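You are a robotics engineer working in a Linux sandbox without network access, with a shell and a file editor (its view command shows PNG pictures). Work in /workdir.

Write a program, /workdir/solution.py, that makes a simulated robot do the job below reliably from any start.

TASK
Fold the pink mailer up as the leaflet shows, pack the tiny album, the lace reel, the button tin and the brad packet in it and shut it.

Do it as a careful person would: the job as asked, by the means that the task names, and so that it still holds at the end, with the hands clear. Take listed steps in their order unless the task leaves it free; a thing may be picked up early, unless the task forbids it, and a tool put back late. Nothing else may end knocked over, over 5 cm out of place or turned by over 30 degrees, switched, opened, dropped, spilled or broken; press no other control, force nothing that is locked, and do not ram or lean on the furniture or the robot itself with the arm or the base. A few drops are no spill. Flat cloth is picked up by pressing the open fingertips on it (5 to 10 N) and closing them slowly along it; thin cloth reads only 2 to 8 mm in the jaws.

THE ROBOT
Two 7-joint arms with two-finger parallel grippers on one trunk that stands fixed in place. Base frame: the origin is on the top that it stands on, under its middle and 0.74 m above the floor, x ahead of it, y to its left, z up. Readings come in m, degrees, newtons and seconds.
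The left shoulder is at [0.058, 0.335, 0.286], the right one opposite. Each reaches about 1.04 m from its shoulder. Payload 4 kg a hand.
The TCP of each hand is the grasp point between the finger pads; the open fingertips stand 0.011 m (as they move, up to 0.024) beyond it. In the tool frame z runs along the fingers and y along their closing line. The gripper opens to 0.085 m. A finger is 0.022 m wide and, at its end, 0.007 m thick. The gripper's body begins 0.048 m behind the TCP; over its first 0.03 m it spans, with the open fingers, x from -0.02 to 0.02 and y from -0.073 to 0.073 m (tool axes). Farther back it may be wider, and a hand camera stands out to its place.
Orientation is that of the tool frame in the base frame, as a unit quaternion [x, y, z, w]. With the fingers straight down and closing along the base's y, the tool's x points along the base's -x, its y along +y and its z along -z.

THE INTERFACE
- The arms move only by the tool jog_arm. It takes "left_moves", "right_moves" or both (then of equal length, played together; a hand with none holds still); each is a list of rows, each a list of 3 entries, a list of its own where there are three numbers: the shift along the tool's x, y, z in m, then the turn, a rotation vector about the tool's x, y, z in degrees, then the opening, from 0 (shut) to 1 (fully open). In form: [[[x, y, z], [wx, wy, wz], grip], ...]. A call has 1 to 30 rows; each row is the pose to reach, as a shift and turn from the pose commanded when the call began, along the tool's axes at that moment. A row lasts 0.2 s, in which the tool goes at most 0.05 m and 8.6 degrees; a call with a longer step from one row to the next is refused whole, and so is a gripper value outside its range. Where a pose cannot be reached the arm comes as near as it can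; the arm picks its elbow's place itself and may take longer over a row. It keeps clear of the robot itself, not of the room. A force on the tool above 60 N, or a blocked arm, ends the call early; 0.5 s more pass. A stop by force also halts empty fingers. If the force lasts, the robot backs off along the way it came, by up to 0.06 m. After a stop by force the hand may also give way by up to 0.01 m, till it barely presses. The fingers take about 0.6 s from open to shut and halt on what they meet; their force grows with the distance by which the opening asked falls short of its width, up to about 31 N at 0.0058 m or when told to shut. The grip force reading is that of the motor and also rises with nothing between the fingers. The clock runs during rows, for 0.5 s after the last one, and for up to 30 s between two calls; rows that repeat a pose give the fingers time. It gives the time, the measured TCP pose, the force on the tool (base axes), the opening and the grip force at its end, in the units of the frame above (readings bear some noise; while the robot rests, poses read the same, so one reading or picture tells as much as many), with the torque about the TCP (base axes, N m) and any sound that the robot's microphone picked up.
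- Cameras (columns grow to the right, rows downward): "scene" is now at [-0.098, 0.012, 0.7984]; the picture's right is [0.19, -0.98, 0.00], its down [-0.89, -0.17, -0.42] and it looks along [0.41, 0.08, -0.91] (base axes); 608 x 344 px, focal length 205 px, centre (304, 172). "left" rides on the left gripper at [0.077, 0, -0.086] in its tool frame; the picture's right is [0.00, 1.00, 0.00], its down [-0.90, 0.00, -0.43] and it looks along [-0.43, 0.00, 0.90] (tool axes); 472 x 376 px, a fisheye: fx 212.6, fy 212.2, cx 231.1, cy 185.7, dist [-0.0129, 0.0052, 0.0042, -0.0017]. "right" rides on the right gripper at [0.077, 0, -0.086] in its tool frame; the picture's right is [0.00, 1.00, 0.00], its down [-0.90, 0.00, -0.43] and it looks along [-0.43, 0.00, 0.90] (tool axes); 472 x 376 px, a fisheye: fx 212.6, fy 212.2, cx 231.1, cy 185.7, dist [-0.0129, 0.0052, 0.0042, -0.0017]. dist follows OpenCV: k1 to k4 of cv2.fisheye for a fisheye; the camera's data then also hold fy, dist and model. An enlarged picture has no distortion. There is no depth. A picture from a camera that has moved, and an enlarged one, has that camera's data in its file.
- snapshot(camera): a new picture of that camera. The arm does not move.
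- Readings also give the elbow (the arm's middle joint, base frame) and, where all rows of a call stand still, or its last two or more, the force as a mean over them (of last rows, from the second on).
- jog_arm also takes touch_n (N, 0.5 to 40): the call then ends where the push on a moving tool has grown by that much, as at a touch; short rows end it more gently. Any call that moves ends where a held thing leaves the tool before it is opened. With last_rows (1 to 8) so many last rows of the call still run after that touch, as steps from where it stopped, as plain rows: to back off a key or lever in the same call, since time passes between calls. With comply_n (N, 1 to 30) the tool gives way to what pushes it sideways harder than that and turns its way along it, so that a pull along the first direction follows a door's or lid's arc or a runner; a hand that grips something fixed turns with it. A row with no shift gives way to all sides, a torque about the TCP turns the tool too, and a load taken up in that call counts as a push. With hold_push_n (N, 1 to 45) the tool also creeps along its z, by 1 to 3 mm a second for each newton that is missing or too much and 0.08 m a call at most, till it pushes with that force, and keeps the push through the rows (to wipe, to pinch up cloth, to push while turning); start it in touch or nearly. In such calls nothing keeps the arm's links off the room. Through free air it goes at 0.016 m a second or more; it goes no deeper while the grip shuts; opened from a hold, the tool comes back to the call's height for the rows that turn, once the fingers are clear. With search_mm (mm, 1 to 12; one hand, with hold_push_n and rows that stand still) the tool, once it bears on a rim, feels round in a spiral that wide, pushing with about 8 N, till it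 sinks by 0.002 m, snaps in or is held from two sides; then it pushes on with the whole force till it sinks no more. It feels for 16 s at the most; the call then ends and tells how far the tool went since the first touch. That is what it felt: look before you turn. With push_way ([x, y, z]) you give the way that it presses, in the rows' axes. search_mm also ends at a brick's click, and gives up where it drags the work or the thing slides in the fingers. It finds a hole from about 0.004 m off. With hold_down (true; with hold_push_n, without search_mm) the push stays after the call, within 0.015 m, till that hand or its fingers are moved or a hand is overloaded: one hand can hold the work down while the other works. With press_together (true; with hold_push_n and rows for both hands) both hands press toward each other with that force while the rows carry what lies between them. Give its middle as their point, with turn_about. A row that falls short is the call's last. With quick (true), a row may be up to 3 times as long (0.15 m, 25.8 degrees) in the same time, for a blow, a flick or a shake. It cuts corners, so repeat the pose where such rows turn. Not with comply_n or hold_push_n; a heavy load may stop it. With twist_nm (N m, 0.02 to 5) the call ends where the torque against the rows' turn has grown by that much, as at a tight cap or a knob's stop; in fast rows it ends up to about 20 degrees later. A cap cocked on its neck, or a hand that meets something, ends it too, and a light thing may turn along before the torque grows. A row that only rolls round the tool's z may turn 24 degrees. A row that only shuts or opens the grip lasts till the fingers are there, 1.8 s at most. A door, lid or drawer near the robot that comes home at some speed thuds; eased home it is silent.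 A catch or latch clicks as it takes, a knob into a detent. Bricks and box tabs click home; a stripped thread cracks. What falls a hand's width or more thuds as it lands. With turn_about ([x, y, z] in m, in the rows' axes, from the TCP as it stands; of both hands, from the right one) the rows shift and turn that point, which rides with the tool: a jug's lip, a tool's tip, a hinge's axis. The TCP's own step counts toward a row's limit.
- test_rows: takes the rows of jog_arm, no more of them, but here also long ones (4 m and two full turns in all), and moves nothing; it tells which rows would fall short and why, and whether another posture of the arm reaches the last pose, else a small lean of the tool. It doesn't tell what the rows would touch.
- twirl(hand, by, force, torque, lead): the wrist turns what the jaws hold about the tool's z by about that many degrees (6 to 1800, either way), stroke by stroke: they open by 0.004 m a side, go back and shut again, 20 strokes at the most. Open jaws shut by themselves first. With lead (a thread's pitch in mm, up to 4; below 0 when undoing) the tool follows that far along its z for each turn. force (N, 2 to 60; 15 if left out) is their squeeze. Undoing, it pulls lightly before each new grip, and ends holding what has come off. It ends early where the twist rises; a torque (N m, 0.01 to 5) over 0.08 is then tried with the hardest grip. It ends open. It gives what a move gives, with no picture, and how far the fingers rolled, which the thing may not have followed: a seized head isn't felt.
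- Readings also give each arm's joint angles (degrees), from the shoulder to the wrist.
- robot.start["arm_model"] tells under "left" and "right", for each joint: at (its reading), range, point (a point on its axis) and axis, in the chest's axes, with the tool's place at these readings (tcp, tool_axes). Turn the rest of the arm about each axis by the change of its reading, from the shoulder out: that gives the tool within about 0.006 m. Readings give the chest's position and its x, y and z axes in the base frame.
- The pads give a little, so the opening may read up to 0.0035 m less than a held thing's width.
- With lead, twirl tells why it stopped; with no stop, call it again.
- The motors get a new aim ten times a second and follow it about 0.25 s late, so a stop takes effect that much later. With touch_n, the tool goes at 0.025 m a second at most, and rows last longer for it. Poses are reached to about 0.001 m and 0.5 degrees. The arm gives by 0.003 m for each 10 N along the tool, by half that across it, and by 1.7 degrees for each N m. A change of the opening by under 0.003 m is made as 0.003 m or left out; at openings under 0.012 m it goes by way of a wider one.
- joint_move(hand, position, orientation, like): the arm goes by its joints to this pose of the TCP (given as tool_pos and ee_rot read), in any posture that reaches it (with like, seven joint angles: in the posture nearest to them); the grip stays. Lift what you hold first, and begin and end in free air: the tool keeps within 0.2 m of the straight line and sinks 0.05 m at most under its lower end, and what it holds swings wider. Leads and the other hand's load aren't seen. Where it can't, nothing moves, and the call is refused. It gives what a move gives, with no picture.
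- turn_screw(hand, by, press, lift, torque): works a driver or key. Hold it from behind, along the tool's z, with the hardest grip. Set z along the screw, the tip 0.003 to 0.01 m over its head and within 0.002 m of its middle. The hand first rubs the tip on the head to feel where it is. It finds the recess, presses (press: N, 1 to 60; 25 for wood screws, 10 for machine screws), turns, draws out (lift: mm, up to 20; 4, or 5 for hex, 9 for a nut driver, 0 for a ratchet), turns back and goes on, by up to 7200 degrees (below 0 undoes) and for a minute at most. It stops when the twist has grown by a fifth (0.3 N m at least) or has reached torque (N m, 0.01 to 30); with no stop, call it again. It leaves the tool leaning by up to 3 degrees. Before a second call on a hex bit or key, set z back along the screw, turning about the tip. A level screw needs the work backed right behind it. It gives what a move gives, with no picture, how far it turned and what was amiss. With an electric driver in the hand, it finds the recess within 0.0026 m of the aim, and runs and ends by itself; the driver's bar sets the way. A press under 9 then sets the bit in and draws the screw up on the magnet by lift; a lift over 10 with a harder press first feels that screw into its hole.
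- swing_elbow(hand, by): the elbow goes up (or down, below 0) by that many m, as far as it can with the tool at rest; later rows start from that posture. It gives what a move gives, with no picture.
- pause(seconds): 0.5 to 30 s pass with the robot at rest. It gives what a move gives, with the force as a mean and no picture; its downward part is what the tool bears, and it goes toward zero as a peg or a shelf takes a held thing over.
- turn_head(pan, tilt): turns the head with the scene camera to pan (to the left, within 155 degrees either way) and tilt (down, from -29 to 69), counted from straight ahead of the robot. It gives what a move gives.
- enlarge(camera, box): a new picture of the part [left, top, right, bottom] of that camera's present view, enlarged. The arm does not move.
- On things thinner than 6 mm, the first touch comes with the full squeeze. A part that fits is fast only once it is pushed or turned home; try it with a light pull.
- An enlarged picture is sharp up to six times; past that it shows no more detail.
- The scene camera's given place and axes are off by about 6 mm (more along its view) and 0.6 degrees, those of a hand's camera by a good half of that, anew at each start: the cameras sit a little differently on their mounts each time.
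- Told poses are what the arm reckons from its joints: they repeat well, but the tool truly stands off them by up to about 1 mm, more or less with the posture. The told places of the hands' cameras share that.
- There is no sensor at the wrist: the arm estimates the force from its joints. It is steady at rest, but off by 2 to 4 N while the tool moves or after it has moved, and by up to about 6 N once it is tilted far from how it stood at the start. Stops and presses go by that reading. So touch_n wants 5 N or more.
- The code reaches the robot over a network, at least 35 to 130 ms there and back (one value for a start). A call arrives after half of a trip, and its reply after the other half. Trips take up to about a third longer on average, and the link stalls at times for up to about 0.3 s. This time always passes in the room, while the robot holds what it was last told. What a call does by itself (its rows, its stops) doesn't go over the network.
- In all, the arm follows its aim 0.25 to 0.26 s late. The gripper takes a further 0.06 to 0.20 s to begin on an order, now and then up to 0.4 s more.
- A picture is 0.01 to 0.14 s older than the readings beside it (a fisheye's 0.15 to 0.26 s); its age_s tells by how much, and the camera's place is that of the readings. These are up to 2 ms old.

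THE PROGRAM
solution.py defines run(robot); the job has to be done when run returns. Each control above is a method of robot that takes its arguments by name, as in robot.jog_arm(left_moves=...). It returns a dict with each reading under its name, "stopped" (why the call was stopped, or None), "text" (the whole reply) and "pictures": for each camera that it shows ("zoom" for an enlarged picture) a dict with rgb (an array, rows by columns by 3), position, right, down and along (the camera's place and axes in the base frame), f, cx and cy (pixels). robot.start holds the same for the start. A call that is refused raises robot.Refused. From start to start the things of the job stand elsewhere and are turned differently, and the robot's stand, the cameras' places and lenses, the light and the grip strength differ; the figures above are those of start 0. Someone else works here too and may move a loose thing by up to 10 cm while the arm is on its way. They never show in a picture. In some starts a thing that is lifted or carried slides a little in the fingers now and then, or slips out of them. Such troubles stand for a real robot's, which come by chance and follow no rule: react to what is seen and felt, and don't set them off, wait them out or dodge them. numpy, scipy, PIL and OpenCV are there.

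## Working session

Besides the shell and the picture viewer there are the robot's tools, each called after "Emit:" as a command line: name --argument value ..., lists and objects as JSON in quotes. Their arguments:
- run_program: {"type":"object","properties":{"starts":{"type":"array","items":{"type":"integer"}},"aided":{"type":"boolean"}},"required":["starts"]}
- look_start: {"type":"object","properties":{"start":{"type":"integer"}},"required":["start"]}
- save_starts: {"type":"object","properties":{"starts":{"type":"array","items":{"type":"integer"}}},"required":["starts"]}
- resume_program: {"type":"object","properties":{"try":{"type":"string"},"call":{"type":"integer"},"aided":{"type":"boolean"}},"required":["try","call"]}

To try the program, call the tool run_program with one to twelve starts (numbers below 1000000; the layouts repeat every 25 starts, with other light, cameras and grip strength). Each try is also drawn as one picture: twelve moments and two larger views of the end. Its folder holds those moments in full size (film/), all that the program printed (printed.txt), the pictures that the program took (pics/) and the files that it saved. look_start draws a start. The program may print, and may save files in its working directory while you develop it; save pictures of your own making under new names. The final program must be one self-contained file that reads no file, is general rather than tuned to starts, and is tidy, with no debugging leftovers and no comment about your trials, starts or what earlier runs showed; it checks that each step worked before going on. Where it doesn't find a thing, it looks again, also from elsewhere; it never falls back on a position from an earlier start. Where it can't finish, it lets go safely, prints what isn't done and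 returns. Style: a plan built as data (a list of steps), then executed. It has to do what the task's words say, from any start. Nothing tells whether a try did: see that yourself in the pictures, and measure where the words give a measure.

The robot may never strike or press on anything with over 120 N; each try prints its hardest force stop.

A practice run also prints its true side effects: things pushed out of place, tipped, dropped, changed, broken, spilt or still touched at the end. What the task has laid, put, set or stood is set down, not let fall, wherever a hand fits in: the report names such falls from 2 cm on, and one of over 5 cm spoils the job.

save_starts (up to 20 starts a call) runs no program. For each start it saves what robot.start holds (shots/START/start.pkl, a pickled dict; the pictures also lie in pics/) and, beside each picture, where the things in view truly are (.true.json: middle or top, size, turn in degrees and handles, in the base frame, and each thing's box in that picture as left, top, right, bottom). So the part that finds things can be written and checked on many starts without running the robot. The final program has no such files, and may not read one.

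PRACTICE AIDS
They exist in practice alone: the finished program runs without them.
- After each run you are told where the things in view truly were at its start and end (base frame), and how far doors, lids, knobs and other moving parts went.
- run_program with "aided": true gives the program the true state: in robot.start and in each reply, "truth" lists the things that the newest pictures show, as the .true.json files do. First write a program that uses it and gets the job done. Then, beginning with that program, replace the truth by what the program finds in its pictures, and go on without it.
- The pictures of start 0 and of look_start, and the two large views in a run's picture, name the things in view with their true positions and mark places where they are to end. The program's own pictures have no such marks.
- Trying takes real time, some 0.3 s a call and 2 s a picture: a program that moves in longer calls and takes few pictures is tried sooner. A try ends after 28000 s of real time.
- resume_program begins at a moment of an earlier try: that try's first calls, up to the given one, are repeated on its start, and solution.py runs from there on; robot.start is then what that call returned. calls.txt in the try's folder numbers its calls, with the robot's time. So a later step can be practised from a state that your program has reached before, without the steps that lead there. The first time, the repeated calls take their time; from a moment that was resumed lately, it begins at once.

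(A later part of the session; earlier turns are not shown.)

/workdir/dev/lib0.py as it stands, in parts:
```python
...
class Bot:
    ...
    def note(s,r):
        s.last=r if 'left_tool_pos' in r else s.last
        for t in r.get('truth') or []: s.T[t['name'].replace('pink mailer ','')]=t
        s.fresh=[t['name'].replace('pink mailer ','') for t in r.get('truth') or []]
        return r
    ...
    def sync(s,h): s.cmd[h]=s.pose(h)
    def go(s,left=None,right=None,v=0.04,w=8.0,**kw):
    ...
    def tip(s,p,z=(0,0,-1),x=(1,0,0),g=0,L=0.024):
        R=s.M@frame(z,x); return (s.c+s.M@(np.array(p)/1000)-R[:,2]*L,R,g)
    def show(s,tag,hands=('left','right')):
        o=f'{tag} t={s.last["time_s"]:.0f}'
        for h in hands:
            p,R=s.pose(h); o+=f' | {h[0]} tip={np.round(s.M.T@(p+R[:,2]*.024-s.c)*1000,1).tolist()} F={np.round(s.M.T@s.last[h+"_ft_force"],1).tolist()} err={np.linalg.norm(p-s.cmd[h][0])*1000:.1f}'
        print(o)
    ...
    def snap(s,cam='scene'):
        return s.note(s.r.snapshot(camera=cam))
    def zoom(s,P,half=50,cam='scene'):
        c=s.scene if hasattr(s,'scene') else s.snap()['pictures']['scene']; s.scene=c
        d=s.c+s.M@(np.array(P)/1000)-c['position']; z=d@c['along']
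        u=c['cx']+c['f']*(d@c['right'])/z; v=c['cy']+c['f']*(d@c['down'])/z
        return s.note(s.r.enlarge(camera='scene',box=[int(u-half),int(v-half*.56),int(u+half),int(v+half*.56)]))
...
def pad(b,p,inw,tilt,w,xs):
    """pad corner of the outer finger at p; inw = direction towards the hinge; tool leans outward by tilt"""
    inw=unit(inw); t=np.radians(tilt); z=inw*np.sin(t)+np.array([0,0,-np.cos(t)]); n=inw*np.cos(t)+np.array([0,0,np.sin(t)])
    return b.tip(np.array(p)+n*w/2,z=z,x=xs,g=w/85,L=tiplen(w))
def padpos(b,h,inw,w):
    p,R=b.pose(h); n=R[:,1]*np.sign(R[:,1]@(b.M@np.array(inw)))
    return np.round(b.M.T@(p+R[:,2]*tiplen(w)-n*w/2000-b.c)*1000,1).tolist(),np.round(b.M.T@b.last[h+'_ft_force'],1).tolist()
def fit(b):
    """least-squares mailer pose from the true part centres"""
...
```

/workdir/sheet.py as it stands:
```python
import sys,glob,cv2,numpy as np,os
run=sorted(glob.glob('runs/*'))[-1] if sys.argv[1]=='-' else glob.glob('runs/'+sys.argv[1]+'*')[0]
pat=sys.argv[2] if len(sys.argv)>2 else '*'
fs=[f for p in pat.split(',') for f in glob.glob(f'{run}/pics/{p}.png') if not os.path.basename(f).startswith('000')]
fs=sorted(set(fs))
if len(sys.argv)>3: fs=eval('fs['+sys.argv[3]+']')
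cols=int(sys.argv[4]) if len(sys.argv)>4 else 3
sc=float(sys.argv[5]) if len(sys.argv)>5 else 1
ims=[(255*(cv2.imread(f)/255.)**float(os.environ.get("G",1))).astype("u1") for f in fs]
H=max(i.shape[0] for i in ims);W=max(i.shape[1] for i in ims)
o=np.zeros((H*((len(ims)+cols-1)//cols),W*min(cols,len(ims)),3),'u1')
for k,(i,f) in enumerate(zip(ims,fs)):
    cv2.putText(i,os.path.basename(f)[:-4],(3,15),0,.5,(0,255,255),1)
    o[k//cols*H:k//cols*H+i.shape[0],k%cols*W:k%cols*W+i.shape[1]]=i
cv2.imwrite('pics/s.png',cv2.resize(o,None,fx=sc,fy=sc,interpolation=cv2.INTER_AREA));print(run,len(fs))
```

Emit:
resume_program --try "012_start13" --call 7 --aided true

```text
start 13: the program ran to its end; ended at 45 s after 11 calls; force stops 0; side effects: swap box is still touched; picture: runs/019_start13/film.png
truly, at the start (base frame, m): pink mailer middle [0.298, -0.162, 0.002], turned 100.0 degrees; tiny album middle [0.271, 0.174, 0.014], turned 132.0 degrees; pink mailer inside top [0.294, -0.163, 0.003], turned 100.0 degrees; lace reel middle [0.218, 0.24, 0.014], turned 129.0 degrees; button tin middle [0.349, 0.236, 0.014], turned 121.0 degrees; brad packet middle [0.298, 0.3, 0.013], turned 125.0 degrees; pink mailer right front ear middle [0.37, -0.012, 0.002], turned to -0.0 degrees (shut 90.0, open 0.0); pink mailer right outer wall middle [0.273, -0.024, 0.002], turned to 0.0 degrees (shut 90.0, open 0.0); pink mailer front wall middle [0.395, -0.144, 0.002], turned to 0.0 degrees (shut 90.0, open 0.0); pink mailer right wall top middle [0.266, 0.012, 0.002], turned to 0.0 degrees (shut 90.0, open 0.0); pink mailer right inner wall middle [0.26, 0.046, 0.002], turned to 0.0 degrees (shut 90.0, open 0.0); wooden goods platter middle [0.285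, 0.236, 0.005], turned 129.0 degrees; pink mailer right back ear middle [0.178, -0.047, 0.002], turned to 0.0 degrees (shut 90.0, open 0.0); pink mailer back wall middle [0.201, -0.18, 0.002], turned to -0.0 degrees (shut 90.0, open 0.0); pink mailer left front ear middle [0.419, -0.277, 0.002], turned to -0.0 degrees (shut 90.0, open 0.0); pink mailer left outer wall middle [0.324, -0.301, 0.002], turned to 0.0 degrees (shut 90.0, open 0.0)
truly, at the end (base frame, m): pink mailer middle [0.356, -0.163, 0.002], turned 97.0 degrees; tiny album middle [0.271, 0.174, 0.014], turned 132.0 degrees; pink mailer inside top [0.352, -0.164, 0.003], turned 97.0 degrees; lace reel middle [0.218, 0.24, 0.014], turned 129.0 degrees; button tin middle [0.349, 0.236, 0.014], turned 121.0 degrees; brad packet middle [0.298, 0.3, 0.013], turned 125.0 degrees; pink mailer front wall middle [0.454, -0.152, 0.002], turned to 0.2 degrees (shut 90.0, open 0.0); pink mailer right front ear middle [0.437, -0.018, 0.002], turned to 0.0 degrees (shut 90.0, open 0.0); pink mailer right outer wall middle [0.339, -0.023, 0.002], turned to 0.0 degrees (shut 90.0, open 0.0); pink mailer left front ear middle [0.469, -0.286, 0.002], turned to 0.0 degrees (shut 90.0, open 0.0); pink mailer right wall top middle [0.335, 0.012, 0.002], turned to 0.0 degrees (shut 90.0, open 0.0); pink mailer back wall middle [0.257, -0.175, 0.002], turned to -0.0 degrees (shut 90.0, open 0.0); pink mailer right back ear middle [0.243, -0.041, 0.002], turned to 0.0 degrees (shut 90.0, open 0.0); pink mailer left outer wall middle [0.373, -0.303, 0.002], turned to 0.1 degrees (shut 90.0, open 0.0); pink mailer right inner wall middle [0.33, 0.047, 0.002], turned to 0.0 degrees (shut 90.0, open 0.0); pink mailer left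 wall top middle [0.377, -0.339, 0.002], turned to -0.0 degrees (shut 90.0, open 0.0)
truly, parts that move: pink mailer right front ear turns from 90 (shut) to 0 (open) degrees: -0 at the start, -0 to -0 on the way, 0 at the end; pink mailer right outer wall turns from 90 (shut) to 0 (open) degrees: 0 at the start, 0 to 0 on the way, 0 at the end; pink mailer front wall turns from 90 (shut) to 0 (open) degrees: 0 at the start, 0 to 0.2 on the way, 0.2 at the end; pink mailer right wall top turns from 90 (shut) to 0 (open) degrees: 0 at the start, 0 to 0 on the way, 0 at the end; pink mailer right inner wall turns from 90 (shut) to 0 (open) degrees: 0 at the start, 0 to 0 on the way, 0 at the end; pink mailer right back ear turns from 90 (shut) to 0 (open) degrees: 0 at the start, 0 to 0 on the way, 0 at the end; pink mailer back wall turns from 90 (shut) to 0 (open) degrees: -0 at the start, -0 to -0 on the way, -0 at the end; pink mailer left front ear turns from 90 (shut) to 0 (open) degrees: -0 at the start, -0 to -0 on the way, 0 at the end
press t=38 | l tip=[40.0, -20.1, 2.8] F=[3.9, 0.0, 10.4] err=0.2
dragged t=41 | l tip=[20.0, -115.8, 2.8] F=[1.8, 5.1, 10.1] err=3.1
[ 0.35561063 -0.16328978  0.        ] 97.0
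out 0.2 [0.356, -0.163, 0.002] 0 [ 2.4 -2.9  1. ]
```

```bash
cd /workdir; python3 sheet.py - '*' -3: 3
```

```text
runs/019_start13 3
```

View /workdir/pics/s.png

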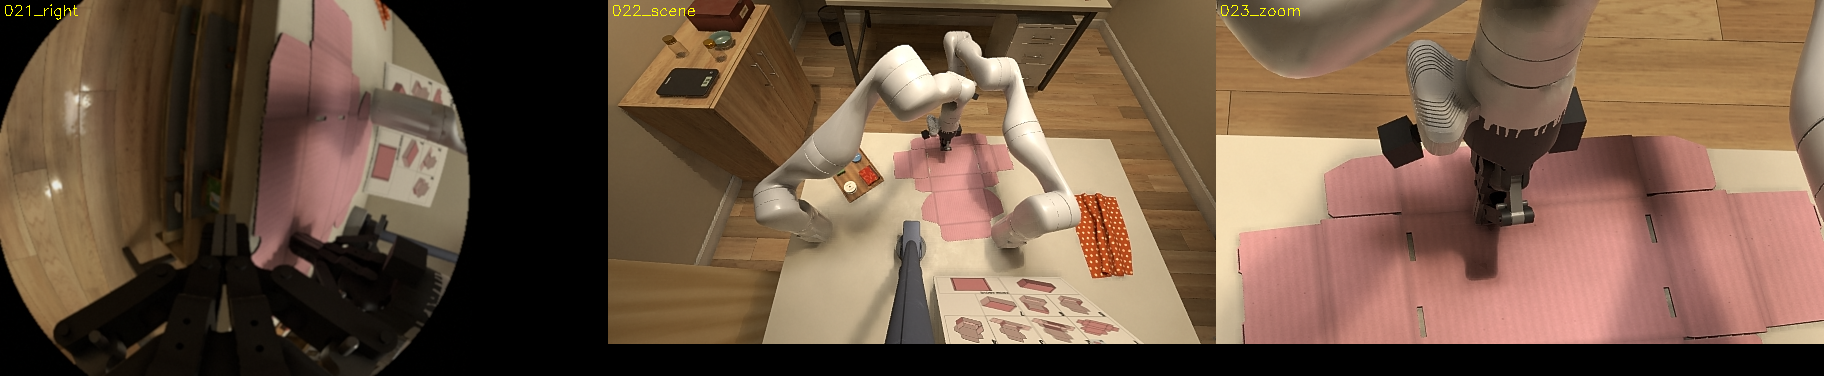

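```bash
cd /workdir; cat > dev/e1.py <<'E'
def run(robot):
    b=Bot(robot); b.snap(); fit(b); b.grip={'left':0,'right':0}
    X=(-1,0,0); I=(0,1,0); W=85
    def A(tag):
        b.snap('right'); print(tag,b.T['front wall']['now'] if 'front wall' in b.fresh else None,b.T['pink mailer']['centre'],b.T['pink mailer']['tilt'],np.round(b.M.T@b.last['right_ft_force'],1))
    b.go(right=[b.tip((-50,-230,40),z=(0,1,-.6),x=X,g=0)],left=[b.tip((20,-50,20),x=(1,0,0))])
    b.go(left=[b.tip((0,50,20),x=(1,0,0)),b.tip((0,50,3),x=(1,0,0))],v=.02)
    b.go(left=[(None,)]*5,hold_push_n=20); b.show('press',['left']); b.sync('left')
    p,R=b.cmd['left']
    b.go(left=[(p+np.array([.04,0,0]),R)],v=.003,hold_push_n=20); b.show('dragged',['left']); b.sync('left')
    b.go(left=[(None,)]*5,hold_push_n=20,hold_down=True)
    b.snap(); fit(b); print(b.c,b.T['pink mailer']['yaw'])
    def Q(a,r=52):
        t=np.radians(a); u=np.array([0,-np.cos(t),np.sin(t)]); n=np.array([0,np.sin(t),np.cos(t)])
        return b.tip(np.array([-70,-66.5,1.5])+u*r-n*5,z=(0,1,-.25-a/200),x=X,g=0)
    b.go(right=[b.tip((-70,-160,-14),z=(0,1,-.25),x=X,g=0),b.tip((-70,-122,-14),z=(0,1,-.25),x=X,g=0)],v=.02); A('out')
    b.go(right=[Q(0,57),Q(10,55),Q(20)],v=.01); A(20)
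    for top in (40,60,90,110,130,150):
        b.go(right=[Q(a) for a in range(20,top+1,10)]+[Q(top)]*2,v=.012); A(top)
        b.go(right=[Q(a) for a in range(top,9,-10)],v=.012); A(' free')
    b.note(robot.pause(seconds=10)); A('10s')
    b.note(robot.pause(seconds=30)); A('30s')
    b.zoom((0,0,0),70)
E
cat dev/lib0.py dev/kin.py dev/e1.py > solution.py; tail -7 runs/019*/calls.txt
```

```text
12 40.9 s jog_arm
13 42.4 s jog_arm
14 42.5 s snapshot
15 44.8 s jog_arm
16 44.9 s snapshot
17 44.9 s snapshot
18 45.0 s enlarge
```

Emit:
resume_program --try "019_start13" --call 13 --aided true

```text
start 13: the program ran to its end; ended at 131 s after 41 calls; force stops 0; side effects: swap box is still touched; picture: runs/020_start13/film.png
truly, at the start (base frame, m): pink mailer middle [0.298, -0.162, 0.002], turned 100.0 degrees; tiny album middle [0.271, 0.174, 0.014], turned 132.0 degrees; pink mailer inside top [0.294, -0.163, 0.003], turned 100.0 degrees; lace reel middle [0.218, 0.24, 0.014], turned 129.0 degrees; button tin middle [0.349, 0.236, 0.014], turned 121.0 degrees; brad packet middle [0.298, 0.3, 0.013], turned 125.0 degrees; pink mailer right front ear middle [0.37, -0.012, 0.002], turned to -0.0 degrees (shut 90.0, open 0.0); pink mailer right outer wall middle [0.273, -0.024, 0.002], turned to 0.0 degrees (shut 90.0, open 0.0); pink mailer front wall middle [0.395, -0.144, 0.002], turned to 0.0 degrees (shut 90.0, open 0.0); pink mailer right wall top middle [0.266, 0.012, 0.002], turned to 0.0 degrees (shut 90.0, open 0.0); pink mailer right inner wall middle [0.26, 0.046, 0.002], turned to 0.0 degrees (shut 90.0, open 0.0); wooden goods platter middle [0.285, 0.236, 0.005], turned 129.0 degrees; pink mailer right back ear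 middle [0.178, -0.047, 0.002], turned to 0.0 degrees (shut 90.0, open 0.0); pink mailer back wall middle [0.201, -0.18, 0.002], turned to -0.0 degrees (shut 90.0, open 0.0); pink mailer left front ear middle [0.419, -0.277, 0.002], turned to -0.0 degrees (shut 90.0, open 0.0); pink mailer left outer wall middle [0.324, -0.301, 0.002], turned to 0.0 degrees (shut 90.0, open 0.0)
truly, at the end (base frame, m): pink mailer middle [0.356, -0.179, 0.002], turned 96.0 degrees; tiny album middle [0.271, 0.174, 0.014], turned 132.0 degrees; pink mailer inside top [0.352, -0.179, 0.003], turned 96.0 degrees; lace reel middle [0.218, 0.24, 0.014], turned 129.0 degrees; pink mailer back wall middle [0.257, -0.189, 0.002], turned to 0.0 degrees (shut 90.0, open 0.0); pink mailer front wall middle [0.454, -0.169, 0.002], turned to 0.2 degrees (shut 90.0, open 0.0); pink mailer right outer wall middle [0.341, -0.039, 0.002], turned to 0.0 degrees (shut 90.0, open 0.0); pink mailer right back ear middle [0.245, -0.055, 0.002], turned to 0.0 degrees (shut 90.0, open 0.0); pink mailer left outer wall middle [0.37, -0.319, 0.002], turned to 0.0 degrees (shut 90.0, open 0.0); pink mailer right front ear middle [0.439, -0.035, 0.002], turned to 0.0 degrees (shut 90.0, open 0.0); pink mailer left front ear middle [0.467, -0.303, 0.002], turned to -0.0 degrees (shut 90.0, open 0.0); pink mailer right wall top middle [0.338, -0.003, 0.002], turned to -0.0 degrees (shut 90.0, open 0.0); pink mailer left back ear middle [0.272, -0.323, 0.002], turned to 0.0 degrees (shut 90.0, open 0.0); pink mailer lid middle [0.16, -0.199, 0.002], turned to -0.0 degrees (shut 90.0, open 0.0); pink mailer left wall top middle [0.374, -0.355, 0.002], turned to 0.0 degrees (shut 90.0, open 0.0); pink mailer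 right inner wall middle [0.334, 0.032, 0.002], turned to -0.0 degrees (shut 90.0, open 0.0)
truly, parts that move: pink mailer right front ear turns from 90 (shut) to 0 (open) degrees: -0 at the start, -0 to -0 on the way, 0 at the end; pink mailer right outer wall turns from 90 (shut) to 0 (open) degrees: 0 at the start, 0 to 0.1 on the way, 0 at the end; pink mailer front wall turns from 90 (shut) to 0 (open) degrees: 0 at the start, 0 to 0.2 on the way, 0.2 at the end; pink mailer right wall top turns from 90 (shut) to 0 (open) degrees: 0 at the start, 0 to 0 on the way, -0 at the end; pink mailer right inner wall turns from 90 (shut) to 0 (open) degrees: 0 at the start, 0 to 0 on the way, -0 at the end; pink mailer right back ear turns from 90 (shut) to 0 (open) degrees: 0 at the start, 0 to 0 on the way, 0 at the end; pink mailer back wall turns from 90 (shut) to 0 (open) degrees: -0 at the start, -0 to -0 on the way, 0 at the end; pink mailer left front ear turns from 90 (shut) to 0 (open) degrees: -0 at the start, -0 to -0 on the way, -0 at the end
press t=48 | l tip=[4.7, 41.0, 2.5] F=[5.6, -4.3, 19.0] err=10.0
dragged t=52 | l tip=[-3.5, 11.6, 2.9] F=[1.2, 8.8, 19.4] err=10.4
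[ 0.3542345  -0.17900708  0.        ] 96.0
out 0.2 [0.354, -0.179, 0.002] 0 [ 0.8 -1.1  1. ]
20 0.2 [0.354, -0.179, 0.002] 0 [ 0.7 -2.4 -0.5]
40 0.2 [0.354, -0.179, 0.002] 0 [ 1.  -3.  -0.3]
 free 0.2 [0.354, -0.179, 0.002] 0 [ 1.7 -2.3  1. ]
60 0.2 [0.354, -0.179, 0.002] 0 [ 0.9 -3.4  0.3]
 free 0.2 [0.355, -0.179, 0.002] 0 [ 2.  -2.6  1.4]
90 0.2 [0.355, -0.179, 0.002] 0 [ 0.9 -2.8  0.8]
 free 0.2 [0.355, -0.179, 0.002] 0 [ 1.2 -0.9 -0.5]
110 0.2 [0.355, -0.179, 0.002] 0 [ 0.7 -1.8  1.2]
 free 0.2 [0.355, -0.179, 0.002] 0 [ 1.4 -2.9  1.6]
130 0.2 [0.355, -0.179, 0.002] 0 [ 0.5 -1.8  0.4]
 free 0.2 [0.355, -0.179, 0.002] 0 [ 1.5 -3.6  0.6]
150 0.2 [0.355, -0.179, 0.002] 0 [ 1.2 -1.   1. ]
 free 0.2 [0.355, -0.179, 0.002] 0 [ 1.4 -1.9  0.2]
10s 0.2 [0.355, -0.179, 0.002] 0 [ 1.4 -1.8  0.2]
30s 0.2 [0.356, -0.179, 0.002] 0 [ 1.4 -1.9  0.2]
```

```bash
cd /workdir; cat > dev/e1.py <<'E'
def run(robot):
    b=Bot(robot); b.snap(); fit(b); b.grip={'left':0,'right':50/85}
    X=(0,-1,0); I=(1,0,0); W=85
    def A(tag):
        b.zoom((-130,0,30),45); print(tag,[b.T[n]['now'] if n in b.fresh else None for n in('left outer wall','left wall top','left inner wall')],b.T['pink mailer']['centre'],b.T['pink mailer']['tilt'],np.round(b.M.T@b.last['right_ft_force'],1))
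    b.go(left=[b.tip((30,0,10),x=(1,0,0)),b.tip((30,0,3),x=(1,0,0))],right=[b.tip((-50,-150,80),x=(-1,0,0)),pad(b,(-255,0,40),I,8,W,X)])
    b.go(left=[(None,)]*5,hold_push_n=25,hold_down=True); b.show('hold')
    arc=lambda a,r,z0:(-108.4-r*np.cos(np.radians(a)),0,z0+r*np.sin(np.radians(a)))
    tilt=8;z0=0.2;r=128
    b.go(right=[pad(b,(-255,0,10),I,tilt,W,X),pad(b,(-251,0,z0),I,tilt,W,X)],v=.01)
    b.go(right=[pad(b,arc(0,r,z0),I,tilt,W,X)]*3,v=.004); print('--',padpos(b,'right',I,W))
    for a in (5,10,15,20,25,30,35,40,45,50,55,60):
        b.go(right=[pad(b,arc(a,r,z0),I,tilt-a/2,W,X)]*2,v=.005); A(a)
        if b.T['left outer wall']['now']<a/3: break
    b.go(right=[pad(b,arc(a,160,z0),I,tilt-a/2,W,X)]*2,v=.01); A('free')
    b.note(robot.pause(seconds=10)); A('10s')
E
cat dev/lib0.py dev/kin.py dev/e1.py > solution.py
```

```text
(no output)
```

Emit:
resume_program --try "012_start13" --call 7 --aided true

```text
start 13: the program ran to its end; ended at 56 s after 12 calls; force stops 0; side effects: swap box is still touched; picture: runs/021_start13/film.png
truly, at the start (base frame, m): pink mailer middle [0.298, -0.162, 0.002], turned 100.0 degrees; tiny album middle [0.271, 0.174, 0.014], turned 132.0 degrees; pink mailer inside top [0.294, -0.163, 0.003], turned 100.0 degrees; lace reel middle [0.218, 0.24, 0.014], turned 129.0 degrees; button tin middle [0.349, 0.236, 0.014], turned 121.0 degrees; brad packet middle [0.298, 0.3, 0.013], turned 125.0 degrees; pink mailer right front ear middle [0.37, -0.012, 0.002], turned to -0.0 degrees (shut 90.0, open 0.0); pink mailer right outer wall middle [0.273, -0.024, 0.002], turned to 0.0 degrees (shut 90.0, open 0.0); pink mailer front wall middle [0.395, -0.144, 0.002], turned to 0.0 degrees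 (shut 90.0, open 0.0); pink mailer right wall top middle [0.266, 0.012, 0.002], turned to 0.0 degrees (shut 90.0, open 0.0); pink mailer right inner wall middle [0.26, 0.046, 0.002], turned to 0.0 degrees (shut 90.0, open 0.0); wooden goods platter middle [0.285, 0.236, 0.005], turned 129.0 degrees; pink mailer right back ear middle [0.178, -0.047, 0.002], turned to 0.0 degrees (shut 90.0, open 0.0); pink mailer back wall middle [0.201, -0.18, 0.002], turned to -0.0 degrees (shut 90.0, open 0.0); pink mailer left front ear middle [0.419, -0.277, 0.002], turned to -0.0 degrees (shut 90.0, open 0.0); pink mailer left outer wall middle [0.324, -0.301, 0.002], turned to 0.0 degrees (shut 90.0, open 0.0)
truly, at the end (base frame, m): pink mailer middle [0.298, -0.162, 0.002], turned 100.0 degrees; tiny album middle [0.271, 0.174, 0.014], turned 132.0 degrees; pink mailer inside top [0.295, -0.163, 0.003], turned 100.0 degrees; lace reel middle [0.218, 0.24, 0.014], turned 129.0 degrees; pink mailer left inner wall middle [0.337, -0.371, 0.004], turned to 0.9 degrees (shut 90.0, open 0.0); pink mailer left wall top middle [0.331, -0.336, 0.002], turned to 0.8 degrees (shut 90.0, open 0.0); pink mailer left outer wall middle [0.324, -0.301, 0.002], turned to 0.5 degrees (shut 90.0, open 0.0); pink mailer front wall middle [0.396, -0.144, 0.002], turned to 0.0 degrees (shut 90.0, open 0.0); pink mailer back wall middle [0.201, -0.181, 0.002], turned to 0.0 degrees (shut 90.0, open 0.0); pink mailer right outer wall middle [0.273, -0.024, 0.002], turned to 0.0 degrees (shut 90.0, open 0.0); pink mailer left back ear middle [0.227, -0.313, 0.002], turned to 0.0 degrees (shut 90.0, open 0.0); pink mailer left front ear middle [0.419, -0.277, 0.002], turned to 0.0 degrees (shut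 90.0, open 0.0); pink mailer right back ear middle [0.178, -0.048, 0.002], turned to 0.0 degrees (shut 90.0, open 0.0); pink mailer right front ear middle [0.37, -0.012, 0.002], turned to 0.0 degrees (shut 90.0, open 0.0); pink mailer right wall top middle [0.266, 0.011, 0.002], turned to -0.0 degrees (shut 90.0, open 0.0); pink mailer right inner wall middle [0.26, 0.046, 0.002], turned to -0.0 degrees (shut 90.0, open 0.0)
truly, parts that move: pink mailer right front ear turns from 90 (shut) to 0 (open) degrees: -0 at the start, -0 to -0 on the way, 0 at the end; pink mailer right outer wall turns from 90 (shut) to 0 (open) degrees: 0 at the start, 0 to 0 on the way, 0 at the end; pink mailer front wall turns from 90 (shut) to 0 (open) degrees: 0 at the start, 0 to 0 on the way, 0 at the end; pink mailer right wall top turns from 90 (shut) to 0 (open) degrees: 0 at the start, 0 to 0 on the way, -0 at the end; pink mailer right inner wall turns from 90 (shut) to 0 (open) degrees: 0 at the start, 0 to 0 on the way, -0 at the end; pink mailer right back ear turns from 90 (shut) to 0 (open) degrees: 0 at the start, 0 to 0 on the way, 0 at the end; pink mailer back wall turns from 90 (shut) to 0 (open) degrees: -0 at the start, -0 to -0 on the way, 0 at the end; pink mailer left front ear turns from 90 (shut) to 0 (open) degrees: -0 at the start, -0 to -0 on the way, 0 at the end
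hold t=39 | l tip=[30.1, 0.1, 2.5] F=[8.2, 2.7, 24.9] err=0.5 | r tip=[-211.2, -0.2, 32.5] F=[-0.5, -0.6, -1.0] err=0.6
-- ([-242.1, -0.7, 0.8], [-12.3, -0.7, 1.7])
5 [-0.0, 4.8, 5.2] [0.298, -0.162, 0.002] 0 [-10.7  -1.1   0.2]
free [0.5, 0.8, 0.9] [0.298, -0.162, 0.002] 0 [ 1.9 -1.7  0. ]
10s [0.5, 0.8, 0.9] [0.298, -0.162, 0.002] 0 [ 1.8 -1.7  0.1]
```

```bash
cd /workdir; sed -i "s/        if b.T\['left outer wall'\]\['now'\]<a\/3: break/        if b.T['left outer wall']['now']+b.T['left wall top']['now']<a\/3: break/" dev/e1.py; cat dev/lib0.py dev/kin.py dev/e1.py > solution.py
```

```text
(no output)
```

Emit:
resume_program --try "012_start13" --call 7 --aided true

```text
start 13: the program ran to its end; ended at 62 s after 22 calls; force stops 0; side effects: swap box is still touched; picture: runs/022_start13/film.png
truly, at the start (base frame, m): pink mailer middle [0.298, -0.162, 0.002], turned 100.0 degrees; tiny album middle [0.271, 0.174, 0.014], turned 132.0 degrees; pink mailer inside top [0.294, -0.163, 0.003], turned 100.0 degrees; lace reel middle [0.218, 0.24, 0.014], turned 129.0 degrees; button tin middle [0.349, 0.236, 0.014], turned 121.0 degrees; brad packet middle [0.298, 0.3, 0.013], turned 125.0 degrees; pink mailer right front ear middle [0.37, -0.012, 0.002], turned to -0.0 degrees (shut 90.0, open 0.0); pink mailer right outer wall middle [0.273, -0.024, 0.002], turned to 0.0 degrees (shut 90.0, open 0.0); pink mailer front wall middle [0.395, -0.144, 0.002], turned to 0.0 degrees (shut 90.0, open 0.0); pink mailer right wall top middle [0.266, 0.012, 0.002], turned to 0.0 degrees (shut 90.0, open 0.0); pink mailer right inner wall middle [0.26, 0.046, 0.002], turned to 0.0 degrees (shut 90.0, open 0.0); wooden goods platter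 middle [0.285, 0.236, 0.005], turned 129.0 degrees; pink mailer right back ear middle [0.178, -0.047, 0.002], turned to 0.0 degrees (shut 90.0, open 0.0); pink mailer back wall middle [0.201, -0.18, 0.002], turned to -0.0 degrees (shut 90.0, open 0.0); pink mailer left front ear middle [0.419, -0.277, 0.002], turned to -0.0 degrees (shut 90.0, open 0.0); pink mailer left outer wall middle [0.324, -0.301, 0.002], turned to 0.0 degrees (shut 90.0, open 0.0)
truly, at the end (base frame, m): pink mailer middle [0.299, -0.163, 0.002], turned 100.0 degrees; tiny album middle [0.271, 0.174, 0.014], turned 132.0 degrees; pink mailer inside top [0.295, -0.163, 0.003], turned 100.0 degrees; lace reel middle [0.218, 0.24, 0.014], turned 129.0 degrees; pink mailer left inner wall middle [0.337, -0.371, 0.002], turned to -0.6 degrees (shut 90.0, open 0.0); pink mailer left wall top middle [0.331, -0.336, 0.002], turned to 0.1 degrees (shut 90.0, open 0.0); pink mailer left outer wall middle [0.324, -0.301, 0.002], turned to 0.2 degrees (shut 90.0, open 0.0); pink mailer front wall middle [0.396, -0.145, 0.002], turned to 0.0 degrees (shut 90.0, open 0.0); pink mailer back wall middle [0.201, -0.181, 0.002], turned to 0.0 degrees (shut 90.0, open 0.0); pink mailer right outer wall middle [0.273, -0.024, 0.002], turned to 0.0 degrees (shut 90.0, open 0.0); pink mailer right back ear middle [0.178, -0.048, 0.002], turned to 0.0 degrees (shut 90.0, open 0.0); pink mailer left back ear middle [0.227, -0.313, 0.002], turned to 0.0 degrees (shut 90.0, open 0.0); pink mailer right front ear middle [0.37, -0.012, 0.002], turned to 0.0 degrees (shut 90.0, open 0.0); pink mailer left front ear middle [0.419, -0.277, 0.002], turned to 0.0 degrees (shut 90.0, open 0.0); pink mailer right wall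 top middle [0.266, 0.011, 0.002], turned to -0.0 degrees (shut 90.0, open 0.0); pink mailer right inner wall middle [0.26, 0.046, 0.002], turned to -0.0 degrees (shut 90.0, open 0.0)
truly, parts that move: pink mailer right front ear turns from 90 (shut) to 0 (open) degrees: -0 at the start, -0 to -0 on the way, 0 at the end; pink mailer right outer wall turns from 90 (shut) to 0 (open) degrees: 0 at the start, 0 to 0 on the way, 0 at the end; pink mailer front wall turns from 90 (shut) to 0 (open) degrees: 0 at the start, 0 to 0 on the way, 0 at the end; pink mailer right wall top turns from 90 (shut) to 0 (open) degrees: 0 at the start, 0 to 0 on the way, -0 at the end; pink mailer right inner wall turns from 90 (shut) to 0 (open) degrees: 0 at the start, 0 to 0 on the way, -0 at the end; pink mailer right back ear turns from 90 (shut) to 0 (open) degrees: 0 at the start, 0 to 0 on the way, 0 at the end; pink mailer back wall turns from 90 (shut) to 0 (open) degrees: -0 at the start, -0 to -0 on the way, 0 at the end; pink mailer left front ear turns from 90 (shut) to 0 (open) degrees: -0 at the start, -0 to -0 on the way, 0 at the end
hold t=39 | l tip=[30.1, 0.1, 2.5] F=[8.2, 2.7, 24.9] err=0.5 | r tip=[-211.2, -0.2, 32.5] F=[-0.5, -0.6, -1.0] err=0.6
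-- ([-242.1, -0.7, 0.8], [-12.3, -0.7, 1.7])
5 [-0.0, 4.8, 5.2] [0.298, -0.162, 0.002] 0 [-10.7  -1.1   0.2]
10 [-0.0, 9.8, 10.0] [0.298, -0.162, 0.002] 0 [-7.7 -0.3 -0.3]
15 [2.1, 12.6, 12.4] [0.298, -0.162, 0.002] 0 [-4.9 -0.6  1.2]
20 [5.5, 14.4, 14.1] [0.298, -0.162, 0.002] 0 [-4.7 -2.3  1.2]
25 [9.7, 15.2, 14.7] [0.298, -0.162, 0.002] 0 [-4.1 -1.3  0.9]
30 [0.2, 0.1, -0.6] [0.298, -0.162, 0.002] 0 [ 0.4 -2.2  0. ]
free [0.2, 0.1, -0.6] [0.298, -0.162, 0.002] 0 [ 0.4 -2.  -0.7]
10s [0.2, 0.1, -0.6] [0.299, -0.163, 0.002] 0 [ 0.3 -2.1 -0.7]
```

```bash
cd /workdir; python3 - <<'E'
s=open('dev/e1.py').read()
s=s.replace("-108.4-r*np.cos","-176.6-r*np.cos").replace("r=128","r=59").replace("(5,10,15,20,25,30,35,40,45,50,55,60)","(10,20,30,40,50,60,70,80)").replace("arc(a,160,z0)","arc(a,85,z0)").replace("<a/3","<a/5")
open('dev/e1.py','w').write(s)
E
cat dev/lib0.py dev/kin.py dev/e1.py > solution.py
```

```text
(no output)
```

Emit:
resume_program --try "012_start13" --call 7 --aided true

```text
start 13: the program ran to its end; ended at 61 s after 20 calls; force stops 0; side effects: swap box is still touched; picture: runs/023_start13/film.png
truly, at the start (base frame, m): pink mailer middle [0.298, -0.162, 0.002], turned 100.0 degrees; tiny album middle [0.271, 0.174, 0.014], turned 132.0 degrees; pink mailer inside top [0.294, -0.163, 0.003], turned 100.0 degrees; lace reel middle [0.218, 0.24, 0.014], turned 129.0 degrees; button tin middle [0.349, 0.236, 0.014], turned 121.0 degrees; brad packet middle [0.298, 0.3, 0.013], turned 125.0 degrees; pink mailer right front ear middle [0.37, -0.012, 0.002], turned to -0.0 degrees (shut 90.0, open 0.0); pink mailer right outer wall middle [0.273, -0.024, 0.002], turned to 0.0 degrees (shut 90.0, open 0.0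); pink mailer front wall middle [0.395, -0.144, 0.002], turned to 0.0 degrees (shut 90.0, open 0.0); pink mailer right wall top middle [0.266, 0.012, 0.002], turned to 0.0 degrees (shut 90.0, open 0.0); pink mailer right inner wall middle [0.26, 0.046, 0.002], turned to 0.0 degrees (shut 90.0, open 0.0); wooden goods platter middle [0.285, 0.236, 0.005], turned 129.0 degrees; pink mailer right back ear middle [0.178, -0.047, 0.002], turned to 0.0 degrees (shut 90.0, open 0.0); pink mailer back wall middle [0.201, -0.18, 0.002], turned to -0.0 degrees (shut 90.0, open 0.0); pink mailer left front ear middle [0.419, -0.277, 0.002], turned to -0.0 degrees (shut 90.0, open 0.0); pink mailer left outer wall middle [0.324, -0.301, 0.002], turned to 0.0 degrees (shut 90.0, open 0.0)
truly, at the end (base frame, m): pink mailer middle [0.299, -0.162, 0.002], turned 101.0 degrees; tiny album middle [0.271, 0.174, 0.014], turned 132.0 degrees; pink mailer inside top [0.295, -0.163, 0.003], turned 101.0 degrees; lace reel middle [0.218, 0.24, 0.014], turned 129.0 degrees; pink mailer left inner wall middle [0.337, -0.369, 0.01], turned to 16.3 degrees (shut 90.0, open 0.0); pink mailer left wall top middle [0.331, -0.336, 0.002], turned to -0.4 degrees (shut 90.0, open 0.0); pink mailer left outer wall middle [0.324, -0.301, 0.002], turned to 0.0 degrees (shut 90.0, open 0.0); pink mailer front wall middle [0.396, -0.144, 0.002], turned to 0.2 degrees (shut 90.0, open 0.0); pink mailer back wall middle [0.201, -0.18, 0.002], turned to 0.0 degrees (shut 90.0, open 0.0); pink mailer right outer wall middle [0.273, -0.023, 0.002], turned to 0.1 degrees (shut 90.0, open 0.0); pink mailer left back ear middle [0.227, -0.313, 0.002], turned to 0.0 degrees (shut 90.0, open 0.0); pink mailer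 left front ear middle [0.419, -0.277, 0.002], turned to 0.0 degrees (shut 90.0, open 0.0); pink mailer right back ear middle [0.178, -0.047, 0.002], turned to 0.0 degrees (shut 90.0, open 0.0); pink mailer right front ear middle [0.37, -0.012, 0.002], turned to 0.0 degrees (shut 90.0, open 0.0); pink mailer right wall top middle [0.266, 0.012, 0.002], turned to -0.0 degrees (shut 90.0, open 0.0); pink mailer right inner wall middle [0.26, 0.047, 0.002], turned to -0.0 degrees (shut 90.0, open 0.0)
truly, parts that move: pink mailer right front ear turns from 90 (shut) to 0 (open) degrees: -0 at the start, -0 to -0 on the way, 0 at the end; pink mailer right outer wall turns from 90 (shut) to 0 (open) degrees: 0 at the start, 0 to 0.2 on the way, 0.1 at the end; pink mailer front wall turns from 90 (shut) to 0 (open) degrees: 0 at the start, 0 to 0.2 on the way, 0.2 at the end; pink mailer right wall top turns from 90 (shut) to 0 (open) degrees: 0 at the start, 0 to 0 on the way, -0 at the end; pink mailer right inner wall turns from 90 (shut) to 0 (open) degrees: 0 at the start, 0 to 0 on the way, -0 at the end; pink mailer right back ear turns from 90 (shut) to 0 (open) degrees: 0 at the start, 0 to 0 on the way, 0 at the end; pink mailer back wall turns from 90 (shut) to 0 (open) degrees: -0 at the start, -0 to -0 on the way, 0 at the end; pink mailer left front ear turns from 90 (shut) to 0 (open) degrees: -0 at the start, -0 to -0 on the way, 0 at the end
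hold t=39 | l tip=[30.1, 0.1, 2.5] F=[8.2, 2.7, 24.9] err=0.5 | r tip=[-211.2, -0.2, 32.5] F=[-0.5, -0.6, -1.0] err=0.6
-- ([-242.1, -0.7, 0.8], [-12.1, -1.1, 1.3])
10 [-0.0, 4.3, 5.0] [0.298, -0.162, 0.002] 0 [-13.8  -0.3   0.9]
20 [-0.0, 8.8, 10.2] [0.298, -0.162, 0.002] 0 [-14.2  -1.3   3.1]
30 [-0.0, 13.2, 15.8] [0.298, -0.162, 0.002] 0 [-15.2  -1.5   7.6]
40 [-0.1, 12.0, 27.1] [0.298, -0.162, 0.002] 0 [-13.4  -2.4   9.9]
50 [-0.1, 7.8, 41.7] [0.298, -0.162, 0.002] 0 [-10.9  -3.   11.6]
free [0.1, -0.5, 16.3] [0.298, -0.162, 0.002] 0 [ 1.5 -1.4  0.4]
10s [0.1, -0.4, 16.3] [0.299, -0.162, 0.002] 0 [ 1.4 -1.6  0.4]
```

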